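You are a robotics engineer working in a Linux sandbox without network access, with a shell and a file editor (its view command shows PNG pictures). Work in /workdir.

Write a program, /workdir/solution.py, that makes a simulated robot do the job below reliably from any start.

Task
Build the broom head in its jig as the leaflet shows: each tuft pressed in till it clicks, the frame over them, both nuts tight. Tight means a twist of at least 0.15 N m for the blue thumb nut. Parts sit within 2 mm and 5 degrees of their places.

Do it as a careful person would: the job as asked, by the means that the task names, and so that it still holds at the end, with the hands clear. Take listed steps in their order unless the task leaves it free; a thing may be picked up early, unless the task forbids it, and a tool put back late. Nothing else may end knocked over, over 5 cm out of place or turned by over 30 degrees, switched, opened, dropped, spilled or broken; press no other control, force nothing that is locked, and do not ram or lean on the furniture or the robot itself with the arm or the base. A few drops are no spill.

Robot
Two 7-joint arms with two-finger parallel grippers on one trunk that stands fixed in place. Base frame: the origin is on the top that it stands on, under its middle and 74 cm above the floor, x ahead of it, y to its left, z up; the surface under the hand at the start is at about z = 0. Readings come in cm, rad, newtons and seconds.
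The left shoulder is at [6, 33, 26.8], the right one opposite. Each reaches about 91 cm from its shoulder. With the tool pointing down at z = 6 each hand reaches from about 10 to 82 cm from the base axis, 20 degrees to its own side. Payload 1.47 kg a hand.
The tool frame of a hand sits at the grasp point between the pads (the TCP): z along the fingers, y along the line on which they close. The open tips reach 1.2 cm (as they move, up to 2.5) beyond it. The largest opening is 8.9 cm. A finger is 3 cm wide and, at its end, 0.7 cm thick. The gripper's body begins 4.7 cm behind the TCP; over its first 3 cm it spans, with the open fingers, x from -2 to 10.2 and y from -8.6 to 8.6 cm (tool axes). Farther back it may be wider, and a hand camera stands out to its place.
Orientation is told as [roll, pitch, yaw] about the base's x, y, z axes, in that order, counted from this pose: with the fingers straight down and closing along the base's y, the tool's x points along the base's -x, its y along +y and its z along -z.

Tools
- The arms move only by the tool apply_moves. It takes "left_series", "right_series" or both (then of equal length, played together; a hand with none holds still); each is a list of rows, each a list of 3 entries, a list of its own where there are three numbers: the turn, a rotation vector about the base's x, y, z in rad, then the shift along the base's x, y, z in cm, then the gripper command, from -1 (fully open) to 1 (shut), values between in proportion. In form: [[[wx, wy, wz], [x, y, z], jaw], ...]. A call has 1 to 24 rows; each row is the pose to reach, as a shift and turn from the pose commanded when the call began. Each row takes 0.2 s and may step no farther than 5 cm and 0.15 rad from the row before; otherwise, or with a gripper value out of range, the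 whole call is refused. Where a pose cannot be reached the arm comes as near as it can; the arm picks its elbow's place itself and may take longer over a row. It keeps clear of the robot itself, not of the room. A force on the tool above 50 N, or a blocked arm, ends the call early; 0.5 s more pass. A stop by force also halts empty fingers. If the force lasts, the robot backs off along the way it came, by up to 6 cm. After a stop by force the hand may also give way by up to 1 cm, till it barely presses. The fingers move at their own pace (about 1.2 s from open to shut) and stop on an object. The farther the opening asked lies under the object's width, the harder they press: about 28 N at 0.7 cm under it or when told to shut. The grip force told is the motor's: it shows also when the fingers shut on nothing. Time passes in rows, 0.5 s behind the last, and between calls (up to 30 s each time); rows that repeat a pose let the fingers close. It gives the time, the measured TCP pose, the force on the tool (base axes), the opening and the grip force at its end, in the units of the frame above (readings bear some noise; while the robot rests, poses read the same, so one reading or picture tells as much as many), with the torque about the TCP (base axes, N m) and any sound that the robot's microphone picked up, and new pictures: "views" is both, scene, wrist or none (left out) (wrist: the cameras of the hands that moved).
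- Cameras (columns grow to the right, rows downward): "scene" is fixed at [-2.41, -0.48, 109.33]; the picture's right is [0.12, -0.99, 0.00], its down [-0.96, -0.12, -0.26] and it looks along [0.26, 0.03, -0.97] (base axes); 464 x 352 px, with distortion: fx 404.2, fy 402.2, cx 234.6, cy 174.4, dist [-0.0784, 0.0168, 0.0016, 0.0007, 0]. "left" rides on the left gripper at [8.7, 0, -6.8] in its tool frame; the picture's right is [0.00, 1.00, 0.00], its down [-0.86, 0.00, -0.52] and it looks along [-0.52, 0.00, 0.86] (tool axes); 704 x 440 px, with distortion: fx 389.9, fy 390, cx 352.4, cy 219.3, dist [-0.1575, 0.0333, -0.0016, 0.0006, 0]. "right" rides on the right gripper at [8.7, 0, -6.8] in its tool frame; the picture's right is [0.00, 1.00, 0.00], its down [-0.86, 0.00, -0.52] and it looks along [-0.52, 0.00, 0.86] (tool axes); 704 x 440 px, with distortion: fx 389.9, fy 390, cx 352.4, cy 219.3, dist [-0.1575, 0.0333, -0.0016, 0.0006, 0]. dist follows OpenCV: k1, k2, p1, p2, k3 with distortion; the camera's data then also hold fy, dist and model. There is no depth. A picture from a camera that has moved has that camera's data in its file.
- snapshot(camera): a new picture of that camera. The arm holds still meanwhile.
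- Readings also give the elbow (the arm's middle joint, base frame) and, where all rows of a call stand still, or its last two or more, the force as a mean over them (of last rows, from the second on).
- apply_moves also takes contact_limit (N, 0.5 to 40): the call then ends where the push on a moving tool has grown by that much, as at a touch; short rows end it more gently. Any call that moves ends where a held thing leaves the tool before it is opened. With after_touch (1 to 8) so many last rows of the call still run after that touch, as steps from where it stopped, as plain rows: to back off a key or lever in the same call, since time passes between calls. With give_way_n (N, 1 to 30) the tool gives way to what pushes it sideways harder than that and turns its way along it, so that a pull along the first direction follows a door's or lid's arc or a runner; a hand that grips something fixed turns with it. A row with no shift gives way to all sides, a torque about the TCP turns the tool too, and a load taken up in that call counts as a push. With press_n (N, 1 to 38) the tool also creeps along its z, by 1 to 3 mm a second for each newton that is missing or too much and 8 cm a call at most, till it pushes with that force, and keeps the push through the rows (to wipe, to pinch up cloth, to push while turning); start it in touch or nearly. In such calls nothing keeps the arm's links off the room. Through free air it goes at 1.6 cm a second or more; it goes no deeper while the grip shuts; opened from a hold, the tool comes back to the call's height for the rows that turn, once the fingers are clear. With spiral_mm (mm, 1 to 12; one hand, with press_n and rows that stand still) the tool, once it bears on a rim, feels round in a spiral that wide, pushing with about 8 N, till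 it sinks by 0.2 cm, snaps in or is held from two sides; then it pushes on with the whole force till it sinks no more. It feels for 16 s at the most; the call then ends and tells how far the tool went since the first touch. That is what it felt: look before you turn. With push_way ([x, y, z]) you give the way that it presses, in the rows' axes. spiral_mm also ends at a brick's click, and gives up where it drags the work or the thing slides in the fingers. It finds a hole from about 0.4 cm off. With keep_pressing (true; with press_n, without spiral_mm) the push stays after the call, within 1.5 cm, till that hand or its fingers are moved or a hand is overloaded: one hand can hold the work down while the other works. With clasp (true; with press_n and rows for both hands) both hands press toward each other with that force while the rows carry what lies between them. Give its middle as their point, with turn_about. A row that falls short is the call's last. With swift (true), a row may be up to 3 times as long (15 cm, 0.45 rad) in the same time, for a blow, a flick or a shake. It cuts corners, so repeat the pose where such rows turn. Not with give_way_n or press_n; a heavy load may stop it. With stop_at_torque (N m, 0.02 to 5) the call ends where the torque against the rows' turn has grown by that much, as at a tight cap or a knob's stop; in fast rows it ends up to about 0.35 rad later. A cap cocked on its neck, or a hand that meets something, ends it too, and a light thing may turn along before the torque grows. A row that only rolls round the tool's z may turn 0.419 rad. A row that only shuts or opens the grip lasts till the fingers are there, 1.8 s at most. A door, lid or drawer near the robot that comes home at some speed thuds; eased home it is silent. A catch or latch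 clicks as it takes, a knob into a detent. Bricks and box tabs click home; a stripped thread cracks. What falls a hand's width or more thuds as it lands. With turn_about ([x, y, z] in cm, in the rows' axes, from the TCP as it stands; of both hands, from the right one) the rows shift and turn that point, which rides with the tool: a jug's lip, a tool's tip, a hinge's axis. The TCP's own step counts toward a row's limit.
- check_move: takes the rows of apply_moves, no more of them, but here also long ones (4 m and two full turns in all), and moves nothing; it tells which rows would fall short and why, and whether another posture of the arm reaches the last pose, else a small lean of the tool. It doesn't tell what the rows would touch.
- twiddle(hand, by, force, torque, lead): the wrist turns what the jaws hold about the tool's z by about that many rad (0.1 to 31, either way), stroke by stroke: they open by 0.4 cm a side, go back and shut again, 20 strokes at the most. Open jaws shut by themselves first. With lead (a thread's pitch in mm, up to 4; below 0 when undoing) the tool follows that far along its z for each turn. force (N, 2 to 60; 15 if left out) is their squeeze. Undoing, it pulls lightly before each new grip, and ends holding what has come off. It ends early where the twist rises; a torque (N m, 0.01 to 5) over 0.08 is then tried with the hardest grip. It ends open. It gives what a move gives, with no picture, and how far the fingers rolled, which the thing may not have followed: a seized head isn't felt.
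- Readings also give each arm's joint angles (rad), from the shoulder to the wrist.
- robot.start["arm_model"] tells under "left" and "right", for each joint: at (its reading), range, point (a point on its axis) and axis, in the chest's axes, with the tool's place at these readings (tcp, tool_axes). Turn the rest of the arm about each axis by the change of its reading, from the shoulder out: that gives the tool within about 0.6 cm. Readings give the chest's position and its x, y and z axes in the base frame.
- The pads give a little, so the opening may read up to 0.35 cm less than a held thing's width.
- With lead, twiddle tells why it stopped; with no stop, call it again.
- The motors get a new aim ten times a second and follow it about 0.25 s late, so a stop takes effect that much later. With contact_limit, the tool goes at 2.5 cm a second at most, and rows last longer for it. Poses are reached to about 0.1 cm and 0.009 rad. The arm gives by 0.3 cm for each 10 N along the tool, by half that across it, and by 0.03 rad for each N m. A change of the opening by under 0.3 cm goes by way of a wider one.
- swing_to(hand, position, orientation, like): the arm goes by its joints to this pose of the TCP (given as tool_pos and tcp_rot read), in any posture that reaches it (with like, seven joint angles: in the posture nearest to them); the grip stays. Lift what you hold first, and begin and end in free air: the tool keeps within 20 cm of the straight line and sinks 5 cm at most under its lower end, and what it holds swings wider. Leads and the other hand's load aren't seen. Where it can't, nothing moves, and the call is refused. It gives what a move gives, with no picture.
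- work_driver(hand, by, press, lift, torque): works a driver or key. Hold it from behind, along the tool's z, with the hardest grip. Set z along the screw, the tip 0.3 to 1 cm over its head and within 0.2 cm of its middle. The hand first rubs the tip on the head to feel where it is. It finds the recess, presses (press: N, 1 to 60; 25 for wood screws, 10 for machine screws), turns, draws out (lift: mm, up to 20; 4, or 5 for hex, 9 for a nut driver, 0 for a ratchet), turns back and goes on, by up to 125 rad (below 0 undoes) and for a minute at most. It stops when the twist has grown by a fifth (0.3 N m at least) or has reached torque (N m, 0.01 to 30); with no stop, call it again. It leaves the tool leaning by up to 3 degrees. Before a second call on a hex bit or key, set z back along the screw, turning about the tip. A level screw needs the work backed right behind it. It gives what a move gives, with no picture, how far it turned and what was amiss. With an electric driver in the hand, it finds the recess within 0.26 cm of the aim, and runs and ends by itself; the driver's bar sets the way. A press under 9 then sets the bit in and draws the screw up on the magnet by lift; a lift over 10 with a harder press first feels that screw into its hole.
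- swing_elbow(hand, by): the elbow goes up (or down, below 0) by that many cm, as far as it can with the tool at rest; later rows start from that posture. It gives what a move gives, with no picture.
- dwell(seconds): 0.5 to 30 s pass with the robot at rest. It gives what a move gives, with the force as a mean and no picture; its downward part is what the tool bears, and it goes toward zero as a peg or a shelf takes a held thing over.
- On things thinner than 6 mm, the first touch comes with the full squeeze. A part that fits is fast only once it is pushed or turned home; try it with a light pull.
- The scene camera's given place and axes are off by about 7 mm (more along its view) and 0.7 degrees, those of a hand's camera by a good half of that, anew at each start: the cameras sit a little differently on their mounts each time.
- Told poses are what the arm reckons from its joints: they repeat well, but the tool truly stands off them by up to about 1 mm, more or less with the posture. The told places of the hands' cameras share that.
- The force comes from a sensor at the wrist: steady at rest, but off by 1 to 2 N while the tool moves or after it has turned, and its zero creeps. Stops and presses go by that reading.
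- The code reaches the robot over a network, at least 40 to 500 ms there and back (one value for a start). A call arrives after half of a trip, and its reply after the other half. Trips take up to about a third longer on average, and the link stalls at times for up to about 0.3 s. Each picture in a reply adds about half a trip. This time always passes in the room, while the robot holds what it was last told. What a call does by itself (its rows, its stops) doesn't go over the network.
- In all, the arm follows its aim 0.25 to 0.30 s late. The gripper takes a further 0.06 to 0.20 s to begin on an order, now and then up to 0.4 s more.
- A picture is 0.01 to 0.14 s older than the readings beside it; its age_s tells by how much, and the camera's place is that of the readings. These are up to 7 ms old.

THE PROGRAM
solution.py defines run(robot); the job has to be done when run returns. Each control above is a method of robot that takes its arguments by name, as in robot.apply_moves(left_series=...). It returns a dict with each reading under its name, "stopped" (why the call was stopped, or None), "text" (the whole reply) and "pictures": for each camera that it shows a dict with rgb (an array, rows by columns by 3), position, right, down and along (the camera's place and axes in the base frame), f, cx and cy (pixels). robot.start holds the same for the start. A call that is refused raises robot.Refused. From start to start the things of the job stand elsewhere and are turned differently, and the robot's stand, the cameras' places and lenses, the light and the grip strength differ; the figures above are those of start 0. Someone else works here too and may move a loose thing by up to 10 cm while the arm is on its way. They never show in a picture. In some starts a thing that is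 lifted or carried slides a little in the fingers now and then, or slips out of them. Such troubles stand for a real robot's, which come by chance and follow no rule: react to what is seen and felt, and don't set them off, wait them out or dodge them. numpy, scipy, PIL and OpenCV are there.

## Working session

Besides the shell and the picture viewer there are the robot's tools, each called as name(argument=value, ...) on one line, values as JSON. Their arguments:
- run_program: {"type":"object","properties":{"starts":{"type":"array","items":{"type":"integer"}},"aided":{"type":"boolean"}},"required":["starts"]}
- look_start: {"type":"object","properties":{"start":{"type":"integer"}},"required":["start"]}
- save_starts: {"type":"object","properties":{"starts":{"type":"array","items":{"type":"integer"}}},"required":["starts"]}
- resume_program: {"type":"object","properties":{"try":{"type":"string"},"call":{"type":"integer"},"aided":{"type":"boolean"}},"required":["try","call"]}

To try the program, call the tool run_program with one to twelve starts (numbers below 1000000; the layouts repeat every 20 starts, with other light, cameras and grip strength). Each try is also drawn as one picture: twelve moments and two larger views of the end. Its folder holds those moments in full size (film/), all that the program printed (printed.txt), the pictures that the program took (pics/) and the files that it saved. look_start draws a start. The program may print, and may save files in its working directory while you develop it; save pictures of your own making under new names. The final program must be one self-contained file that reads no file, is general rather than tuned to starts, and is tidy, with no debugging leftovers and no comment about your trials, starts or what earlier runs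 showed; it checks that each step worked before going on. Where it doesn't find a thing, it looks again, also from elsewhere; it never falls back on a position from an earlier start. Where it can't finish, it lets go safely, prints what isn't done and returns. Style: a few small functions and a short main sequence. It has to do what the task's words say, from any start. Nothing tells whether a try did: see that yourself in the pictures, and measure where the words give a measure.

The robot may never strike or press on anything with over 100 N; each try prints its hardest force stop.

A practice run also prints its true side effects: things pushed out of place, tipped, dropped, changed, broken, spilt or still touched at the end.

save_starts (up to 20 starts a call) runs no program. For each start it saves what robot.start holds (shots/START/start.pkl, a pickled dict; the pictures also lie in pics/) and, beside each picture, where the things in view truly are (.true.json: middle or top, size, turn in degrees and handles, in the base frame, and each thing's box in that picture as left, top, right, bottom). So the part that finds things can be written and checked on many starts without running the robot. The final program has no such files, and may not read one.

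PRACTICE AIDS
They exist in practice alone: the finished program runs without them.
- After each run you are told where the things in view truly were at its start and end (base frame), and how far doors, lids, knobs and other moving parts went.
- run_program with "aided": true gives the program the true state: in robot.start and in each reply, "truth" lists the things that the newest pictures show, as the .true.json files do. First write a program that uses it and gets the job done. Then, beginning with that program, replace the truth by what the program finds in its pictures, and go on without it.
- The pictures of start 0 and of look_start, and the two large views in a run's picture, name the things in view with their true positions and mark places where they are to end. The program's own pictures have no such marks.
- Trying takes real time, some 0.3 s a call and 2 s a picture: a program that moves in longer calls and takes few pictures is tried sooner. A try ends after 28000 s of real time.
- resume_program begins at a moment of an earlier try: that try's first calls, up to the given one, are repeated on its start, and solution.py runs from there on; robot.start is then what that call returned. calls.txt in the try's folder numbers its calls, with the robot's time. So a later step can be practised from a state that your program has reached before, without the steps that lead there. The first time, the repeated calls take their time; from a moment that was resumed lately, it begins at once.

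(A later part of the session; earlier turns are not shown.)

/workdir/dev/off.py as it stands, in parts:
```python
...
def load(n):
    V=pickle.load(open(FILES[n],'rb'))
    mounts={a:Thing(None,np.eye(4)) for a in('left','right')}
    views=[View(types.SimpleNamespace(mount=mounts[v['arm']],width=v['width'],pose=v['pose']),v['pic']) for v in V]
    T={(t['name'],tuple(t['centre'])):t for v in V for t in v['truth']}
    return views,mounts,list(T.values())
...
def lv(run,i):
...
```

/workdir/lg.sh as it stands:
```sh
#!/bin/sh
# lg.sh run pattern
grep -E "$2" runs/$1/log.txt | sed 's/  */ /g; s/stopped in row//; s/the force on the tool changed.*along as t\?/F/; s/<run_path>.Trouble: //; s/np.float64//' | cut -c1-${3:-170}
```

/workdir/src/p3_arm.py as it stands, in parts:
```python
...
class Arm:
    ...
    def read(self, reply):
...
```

```bash
cd /workdir && awk '/MOUNT 9/,0' runs/014_start54/log.txt | sed 's/  */ /g; s/stopped in row//; s/err.*//' | cut -c1-125 | head -48
```

```text
1657 3199 MOUNT 9 thumb nut [ 0. 14.2 10.5]
1657 3199 take left thumb nut [42.78 46.32 1.9 ] tilt 0 tool 0 effort 2.7 room 1.8
1671 3230 taken v303 [0.84] w 2.4 
1676 3238 hold v304 0.53 0.53 1 d [ 0.01 -0.01 0.01] [0. 0. 0.] 
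1676 3238 head 0.64 [0.05 0. ] 0.01 
1681 3244 hold v305 0.55 0.55 1 d [-0.01 -0.01 -0.01] [ 0. -0. -0.] 
1681 3244 head 0.4 [-0. 0.] -0.01 
1685 3251 . l None  10 (left hand): the force on the tool changed by as much as was asked; the commanded pose now lies on the
1685 3251 touch (1.15, 4) z 12.56>11.83 xy [0.04 0. ] F [-0.1 -0.2 -0.2] 
1691 3258 hold v306 0.51 0.51 1 d [ 0.06 -0.01 0.06] [-0. 0.1 0. ] 
1691 3258 head 0.46 [ 0.02 -0. ] -0.06 
1695 3265 touch (1.15, 4) z 12.43>11.40 xy [ 0.03 -0.05] F [-0.3 0.4 3.1] 
1695 3265 stroke tw -0.01 F [-0.3 0.4 3.1] w 2.4 j7 1.68 
1699 3274 stroke tw 0.03 F [ 0.2 0. -0.8] w 2.4 j7 0.96 
1703 3282 stroke tw 0.00 F [ 0.4 0. -1. ] w 2.4 j7 0.95 
1707 3290 stroke tw 0.02 F [ 0.6 0.6 -1.1] w 2.4 j7 0.96 
1711 3299 stroke tw 0.03 F [-1.2 -0.5 1.5] w 2.4 j7 0.96 
1715 3307 stroke tw 0.02 F [ 0.4 1.1 -0.6] w 2.4 j7 0.96 
1719 3316 stroke tw 0.02 F [ 0.1 -0.5 -1. ] w 2.4 j7 0.96 
1723 3324 stroke tw 0.01 F [-1. 0. 2.2] w 2.4 j7 0.96 
1727 3332 stroke tw -0.01 F [ 0.1 0.4 -1.1] w 2.4 j7 0.96 
1731 3341 stroke tw 0.02 F [-0.4 0.6 -1. ] w 2.4 j7 0.95 
1735 3349 stroke tw 0.00 F [ 0.1 -0.1 -0.9] w 2.4 j7 0.98 
1739 3357 stroke tw 0.04 F [-1.5 0.1 2. ] w 2.4 j7 0.95 
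1743 3364 stroke tw 0.03 F [-1.2 -0.4 2.3] w 2.4 j7 0.95 
1747 3373 stroke tw 0.01 F [ 0.5 0.5 -1.3] w 2.4 j7 0.96 
1751 3381 stroke tw 0.02 F [ 0.3 0. -1.1] w 2.4 j7 0.96 
1755 3388 stroke tw 0.01 F [-0.2 -0.1 -0.8] w 2.4 j7 0.96 
1759 3397 stroke tw 0.01 F [ 0.4 0.4 -1. ] w 2.4 j7 0.96 
1763 3404 stroke tw 0.02 F [-1.2 0. 1.8] w 2.4 j7 0.96 
1767 3414 stroke tw 0.02 F [-1.7 0.2 1.7] w 2.4 j7 0.96 
1771 3422 stroke tw 0.00 F [ 0.3 0.5 -0.4] w 2.4 j7 0.96 
1775 3430 stroke tw 0.03 F [ 0.3 -0.4 -0.6] w 2.4 j7 0.96 
1779 3438 stroke tw 0.00 F [ 0.1 0. -1. ] w 2.4 j7 0.96 
1783 3446 stroke tw -0.01 F [ 0. 0.3 -1.4] w 2.4 j7 0.96 
1787 3454 stroke tw 0.02 F [ 0.3 -0.3 -1.1] w 2.4 j7 0.95 
1791 3462 stroke tw -0.02 F [ 0.7 0. -0.7] w 2.4 j7 0.95 
1795 3470 stroke tw 0.04 F [-0.7 0.3 2.1] w 2.4 j7 0.96 
1799 3477 . l None  3 (left hand): the torque grew by the amount asked; the commanded pose is now the measured one [34.48, 29
1806 3486 -> True 
1806 3486 MOUNT 10 thumb nut [ 0. -14.2 10.5]
1806 3486 take right thumb nut [ 41.51 -29.82 1. ] tilt 0 tool 0 effort 2.2 room 1.8
1820 3515 taken v307 [0.84] w 2.52 
1825 3522 hold v308 0.56 0.56 1 d [-0.01 0. -0. ] [-0. -0. 0.] 
1825 3522 head 0.83 [-0.1 0. ] -0.10 
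1830 3528 hold v309 0.59 0.59 1 d [ 0. -0.01 0. ] [ 0. -0. 0.] 
1830 3528 head 0.54 [-0.01 0. ] -0.03 
1834 3535 . r None  8 (right hand): the force on the tool changed by as much as was asked; the commanded pose now lies on the
```

```bash
cd /workdir && python3 - <<'E'
import json,glob
d=json.load(open(glob.glob('shots/0/pics/*scene.true.json')[0]))
d=d if isinstance(d,list) else d.get('things',d)
for t in d:
    if 'tuft' not in t['name'] or 'board' in t['name']: print({k:v for k,v in t.items() if k!='box'})
E
ls runs/014_start54 | grep -v pkl; head -c 1500 runs/014_start54/printed.txt
```

```text
{'name': 'white clamp frame', 'centre': [30.0, 5.0, 3.4], 'size': [31.2, 4.6, 1.2], 'yaw': -90.0, 'tilt': 0, 'foot_top_z': [2.8, 4.0]}
{'name': 'blue thumb nut', 'centre': [43.6, 22.9, 1.2], 'size': [2.4, 2.4, 2.0], 'yaw': -178.0, 'tilt': 90, 'foot_top_z': [0.0, 2.4]}
{'name': 'blue thumb nut', 'centre': [50.7, -17.7, 1.0], 'size': [2.4, 2.4, 2.0], 'yaw': -61.0, 'tilt': 0, 'foot_top_z': [0.0, 2.0]}
{'name': 'red broom block', 'centre': [39.5, 5.0, 6.7], 'size': [31.6, 5.2, 8.9], 'yaw': -90.0, 'tilt': 0, 'foot_top_z': [2.2, 11.1]}
{'name': 'broom head leaflet', 'centre': [62.3, 12.6, 13.3], 'size': [42.0, 19.3, 26.5], 'yaw': -90.0, 'tilt': 0, 'foot_top_z': [0.0, 26.5]}
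{'name': 'black tuft board', 'centre': [38.8, 34.3, 1.0], 'size': [17.0, 21.0, 1.9], 'yaw': -91.0, 'tilt': 0, 'foot_top_z': [0.0, 1.9]}
{'name': 'broom jig', 'centre': [35.5, 5.0, 3.4], 'size': [33.0, 20.0, 6.8], 'yaw': -90.0, 'tilt': 0, 'foot_top_z': [0.0, 6.8]}
{'name': 'yellow tuft board', 'centre': [37.5, -25.5, 1.0], 'size': [17.0, 21.0, 1.9], 'yaw': -90.0, 'tilt': 0, 'foot_top_z': [0.0, 1.9]}
calls.txt
film
film.png
log.txt
pics
printed.txt
solution.py
Trouble with a yellow tuft: the right hand did not get there. stopped (right hand): the held thing left the tool; the commanded pose is now the measured one
Trouble with a yellow tuft: the right hand did not get there. stopped (right hand): the held thing left the tool; the commanded pose is now the measured one
Trouble with a yellow tuft: the left arm refused a move: it found no way there; nothing moved
Trouble with a black tuft: none is in sight and in reach
Trouble with a black tuft: none is in sight and in reach
The broom head is built.
```

```bash
cd /workdir && ./lg.sh 014_start54 "MOUNT|SURVEY|take |TROUBLE|set_down" 130 | head -70
```

```text
 6 12 MOUNT 0 yellow tuft [ 0. -1.3 11.2]
 74 104 SURVEY v1-16 block [34.48 14.97] err [-0.02 -0.03 -6.7 ] tilt 0/0 dyaw 0 loose 11 mounted 0
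 74 104 take right yellow tuft [ 20.66 -11.55 4.3 ] tilt 0 tool 15 effort 1.7 room 1.8
 85 152 set_down [ 50.48 -29.03 4.3 ]
 87 160 TROUBLE v17 [0.77] the right hand did not get there. stopped (right hand): the held thing left the tool; the commanded pos
 152 262 SURVEY v18-32 block [34.5 14.96] err [ 0. -0.04 -6.7 ] tilt 0/0 dyaw 0 loose 11 mounted 0
 152 262 take left yellow tuft [10.88 14.76 4.3 ] tilt 0 tool 30 effort 2.2 room 1.8
 165 316 set_down [50.5 50.16 4.3 ]
 235 428 SURVEY v35-48 block [34.49 14.97] err [-0.01 -0.03 -6.7 ] tilt 0/0 dyaw 0 loose 11 mounted 0
 235 428 take left yellow tuft [50.48 49.94 4.3 ] tilt 0 tool 0 effort 1.7 room 1.8
 263 507 MOUNT 1 yellow tuft [ 0. 1.3 11.2]
 263 507 take right yellow tuft [ 12.13 -13.6 4.3 ] tilt 0 tool 30 effort 2.3 room 1.8
 277 543 set_down [ 50.52 -29.03 4.3 ]
 357 679 SURVEY v53-68 block [34.49 14.95] loose 9 mounted 1
 357 679 take right yellow tuft [ 50.63 -29.12 4.3 ] tilt 0 tool 0 effort 1.3 room 1.8
 370 737 TROUBLE v69 [0.8] the right hand did not get there. stopped (right hand): the held thing left the tool; the commanded pos
 435 835 SURVEY v70-84 block [34.48 14.96] err [-0.02 -0.04 -6.7 ] tilt 0/0 dyaw 0 loose 10 mounted 1
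 435 835 take right yellow tuft [10.66 -4.12 4.3 ] tilt 0 tool 38 effort 2.7 room 1.8
 446 886 set_down [ 50.48 -29.04 4.3 ]
 522 1006 SURVEY v87-101 block [34.49 14.96] err [-0.01 -0.04 -6.7 ] tilt 0/0 dyaw 0 loose 10 mounted 1
 522 1006 take right yellow tuft [ 50.53 -29.1 4.3 ] tilt 0 tool 0 effort 1.3 room 1.8
 548 1079 MOUNT 2 yellow tuft [ 0. -3.9 11.2]
 548 1079 take right yellow tuft [46.69 -1.64 1.14] tilt 91 tool 30 effort 9.1 room 1.8
 560 1112 set_down [ 50.48 -23.17 4.3 ]
 632 1229 SURVEY v106-119 block [34.49 15.02] err [-0.01 -0.08 -6.7 ] tilt 0/0 dyaw -0 loose 9 mounted 2
 632 1229 take right yellow tuft [ 50.48 -23.35 4.3 ] tilt 0 tool 0 effort 1.4 room 1.8
 668 1310 MOUNT 3 yellow tuft [ 0. 3.9 11.2]
 668 1310 take left yellow tuft [ 30.49 -10.63 2.5 ] tilt 99 tool 38 effort 8.4 room 1.8
 682 1347 set_down [50.47 50.22 4.3 ]
 684 1349 TROUBLE v123 [0.73] the left arm refused a move: it found no way there; nothing moved ['mount', 'fetch', 'set_down', 'br
 684 1349 set_down [50.47 50.22 4.3 ]
 752 1456 SURVEY v124-139 block [34.45 14.92] loose 8 mounted 3
 752 1456 take right yellow tuft [19.94 -9.56 1.1 ] tilt 91 tool 23 effort 6.2 room 1.8
 763 1506 set_down [ 50.45 -29.08 1.26]
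 839 1624 SURVEY v142-156 block [34.43 14.93] err [ 0.03 -0.07 -6.7 ] tilt 0/0 dyaw 0 loose 8 mounted 3
 839 1624 take right yellow tuft [ 50.55 -29.22 1.14] tilt 91 tool 30 effort 6.4 room 1.8
 850 1674 set_down [ 50.43 -29.07 4.3 ]
 926 1794 SURVEY v159-173 block [34.46 14.93] err [ 0.06 -0.07 -6.7 ] tilt 0/0 dyaw 0 loose 8 mounted 3
 926 1794 take right yellow tuft [ 50.44 -29.04 4.3 ] tilt 0 tool 0 effort 1.3 room 1.8
 952 1870 MOUNT 4 black tuft [ 0. -6.5 11.2]
 952 1870 take left black tuft [29.84 58.04 4.3 ] tilt 0 tool 0 effort 1.3 room 1.8
 981 1921 MOUNT 5 black tuft [ 0. -9.1 11.2]
 981 1921 take left black tuft [26.99 53.52 5.2 ] tilt 0 tool 0 effort 1.4 room 1.8
1028 1996 MOUNT 6 black tuft [ 0. 6.5 11.2]
1028 1996 take left black tuft [17.08 36.48 4.3 ] tilt 0 tool 38 effort 2.9 room 1.8
1040 2027 set_down [50.49 50.13 4.3 ]
1110 2138 SURVEY v184-197 block [34.49 14.98] err [-0.01 -0.02 -6.7 ] tilt 0/0 dyaw 0 loose 4 mounted 6
1110 2138 take left black tuft [50.51 50.23 4.3 ] tilt 0 tool 0 effort 2.1 room 1.8
1137 2212 MOUNT 7 black tuft [ 0. 9.1 11.2]
1137 2212 TROUBLE v199 [0.88] none is in sight and in reach ['mount', 'fetch', 'plan_grasp']
1204 2325 SURVEY v200-215 block [34.46 14.99] loose 3 mounted 7
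1204 2325 TROUBLE v215 [0.9] none is in sight and in reach ['mount', 'fetch', 'plan_grasp']
1268 2451 SURVEY v216-230 block [34.43 14.99] err [-0.07 -0.01 -6.7 ] tilt 0/0 dyaw 0 loose 4 mounted 7
1268 2451 take left black tuft [29.83 33. 2.48] tilt 78 tool 16 effort 9.5 room 1.8
1281 2506 set_down [47.49 53.13 2.63]
1355 2626 SURVEY v233-247 block [34.47 14.98] err [-0.03 -0.02 -6.7 ] tilt 0/0 dyaw 0 loose 4 mounted 7
1355 2626 take left black tuft [47.84 53.43 1.51] tilt 96 tool 1 effort 3.9 room 1.8
1368 2675 set_down [50.47 50.18 1.72]
1438 2790 SURVEY v250-263 block [34.46 14.99] err [-0.04 -0.01 -6.7 ] tilt 0/0 dyaw 0 loose 4 mounted 7
1438 2790 take left black tuft [50.5 50.14 1.48] tilt 96 tool 38 effort 7.4 room 1.8
1451 2832 set_down [47.51 53.12 4.3 ]
1529 2962 SURVEY v266-281 block [34.46 14.98] loose 4 mounted 7
1529 2962 take left black tuft [47.31 53.28 4.3 ] tilt 0 tool 0 effort 1.5 room 1.8
1557 3026 MOUNT 8 clamp frame [0. 0. 8.9]
1620 3123 SURVEY v284-298 block [34.43 14.97] err [-0.07 -0.03 -6.7 ] tilt 0/0 dyaw 0 loose 3 mounted 8
1620 3123 take right clamp frame [24.93 14.87 3.4 ] tilt 0 tool 0 effort 5.7 room 0.9
1657 3199 MOUNT 9 thumb nut [ 0. 14.2 10.5]
1657 3199 take left thumb nut [42.78 46.32 1.9 ] tilt 0 tool 0 effort 2.7 room 1.8
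1806 3486 MOUNT 10 thumb nut [ 0. -14.2 10.5]
1806 3486 take right thumb nut [ 41.51 -29.82 1. ] tilt 0 tool 0 effort 2.2 room 1.8
```

```bash
cd /workdir && awk '/MOUNT 8/,/MOUNT 9/' runs/014_start45/log.txt | sed 's/  */ /g; s/stopped in row//' | grep -v '\*' | cut -c1-150 | head -50; tail -4 runs/014_start45/log.txt | cut -c1-150; python3 - <<'E'
exec(open('/workdir/dev/off.py').read())
for i in (137,140,141,142,143,148,149,157,158):
    v=lv('014_start45',i)
    print(i,[(t['name'][-5:],t['centre'],t['tilt']) for t in v.truth if any(k in t['name'] for k in('nut','frame','block','jig'))])
E
```

```text
 533 907 MOUNT 8 clamp frame [0. 0. 8.9]
 598 996 head 0.64 [-0.04 0.04] 0.05 err [-0. -0.09 -
 598 996 SURVEY v76-90 block [39.6 -5.09] err [-0. -0.09 -6.7 ] tilt 0/0 dyaw 0 loose 3 mounted 8
 598 996 take right clamp frame [30.08 -5.13 3.4 ] tilt 0 tool 0 effort 4.8 room 0.9
 609 1039 taken v91 [0.88] w 4.61 err [ 0.02 -0.18 0.07] tilt 0/1 dyaw 0
 614 1045 hold v92 0.81 0.81 1 d [-0.02 0.02 0.09] [ 0. -0.7 0. ] err [-0. -0.18 -0.05] tilt 1/1 dyaw 0
 619 1050 hold v93 0.84 0.85 1 d [-0. -0.02 -0.01] [-0. -0. -0.] err [ 0.07 -0.15 0.03] tilt 0/0 dyaw 0
 623 1058 touch (1.15, 4) z 16.68>15.53 xy [ 0.01 -0.02] F [ 0.2 0. -0.5] err [ 0.1 -0.21 0.03] tilt 0/0 dyaw 0
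 628 1063 hold v94 0.6 0.62 1 d [0. 0.01 0.01] [-0. 0.1 -0. ] err [ 0.03 -0.17 -0.03] tilt 0/0 dyaw 0
 632 1071 touch (1.15, 4) z 12.20>11.08 xy [0.05 0.05] F [ 0. -0.4 -0.2] err [ 0.09 -0.23 -0.02] tilt 1/1 dyaw 0
 633 1075 . r None  18 (right hand): the force on the tool changed by as much as was asked; the commanded pose now lies on the row's line, as far alon
 633 1075 touch (np.float64(2.6795086962080656), 6) z 11.08>8.91 xy [-0.04 0.01] F [-0.2 0.4 0.4] err [ 0.05 -0.22 0.01] tilt 0/0 dyaw 0
 635 1079 -> True err [ 0.1 -0.19 0. ] tilt 0/0 dyaw 0 tw [0.1, -0.01]
 635 1079 MOUNT 9 thumb nut [ 0. 14.2 10.5]
1194   2034       stroke tw -0.02 F [ 0.8 -0.3  0.1] w 2.48 j7 2.70 err [-0.03  0.01 -0.1 ] tilt 0/0 dyaw -40
1198   2041       stroke tw -0.05 F [ 0.3 -0.4 -0.7] w 2.48 j7 2.68 err [-0.03  0.01  0.  ] tilt 0/0 dyaw -40
1202   2048      . r None stopped in row 4 (right hand): the torque grew by the amount asked; the commanded pose is now the measured one [39.55, -19.3
1210   2057   -> True err [-0.03  0.01  0.  ] tilt 0/0 dyaw -8 tw [0.0, -0.01]
137 [('frame', [39.5, -4.9, 8.9], 0), ('b nut', [27.6, 31.0, 1.9], 0), ('b nut', [39.5, 9.3, 12.5], 1), ('block', [39.6, -4.9, 6.7], 0), ('m jig', [35.5, -5.0, 3.4], 0)]
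140 [('frame', [39.5, -5.0, 8.9], 0), ('b nut', [18.0, -2.0, 1.0], 0), ('b nut', [39.6, 9.2, 10.8], 0), ('block', [39.5, -5.0, 6.7], 0), ('m jig', [35.5, -5.0, 3.4], 0)]
141 [('frame', [39.5, -5.0, 8.9], 0), ('b nut', [18.0, -2.0, 1.0], 0), ('b nut', [39.6, 9.2, 10.8], 0), ('block', [39.5, -5.0, 6.7], 0), ('m jig', [35.5, -5.0, 3.4], 0)]
142 [('frame', [39.5, -5.0, 8.9], 0), ('b nut', [18.0, -2.0, 1.0], 0), ('b nut', [39.6, 9.2, 10.8], 0), ('block', [39.5, -5.0, 6.7], 0), ('m jig', [35.5, -5.0, 3.4], 0)]
143 [('frame', [39.5, -5.0, 8.9], 0), ('b nut', [18.0, -2.0, 1.0], 0), ('b nut', [39.6, 9.2, 10.8], 0), ('block', [39.5, -5.0, 6.7], 0), ('m jig', [35.5, -5.0, 3.4], 0)]
148 [('frame', [39.5, -5.0, 8.9], 0), ('b nut', [18.0, -2.0, 1.0], 0), ('b nut', [39.6, 9.2, 10.8], 0), ('block', [39.5, -5.0, 6.7], 0), ('m jig', [35.5, -5.0, 3.4], 0)]
149 [('frame', [39.5, -5.0, 8.9], 0), ('b nut', [18.0, -2.0, 1.0], 0), ('b nut', [39.6, 9.2, 10.8], 0), ('block', [39.5, -5.0, 6.7], 0), ('m jig', [35.5, -5.0, 3.4], 0)]
157 [('frame', [39.5, -5.0, 8.9], 0), ('b nut', [39.4, -19.4, 14.5], 1), ('b nut', [39.6, 9.2, 10.8], 0), ('block', [39.5, -5.0, 6.7], 0), ('m jig', [35.5, -5.0, 3.4], 0)]
158 [('frame', [39.5, -5.0, 8.9], 0), ('b nut', [39.4, -19.2, 12.5], 0), ('b nut', [39.6, 9.2, 10.8], 0), ('block', [39.5, -5.0, 6.7], 0), ('m jig', [35.5, -5.0, 3.4], 0)]
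```

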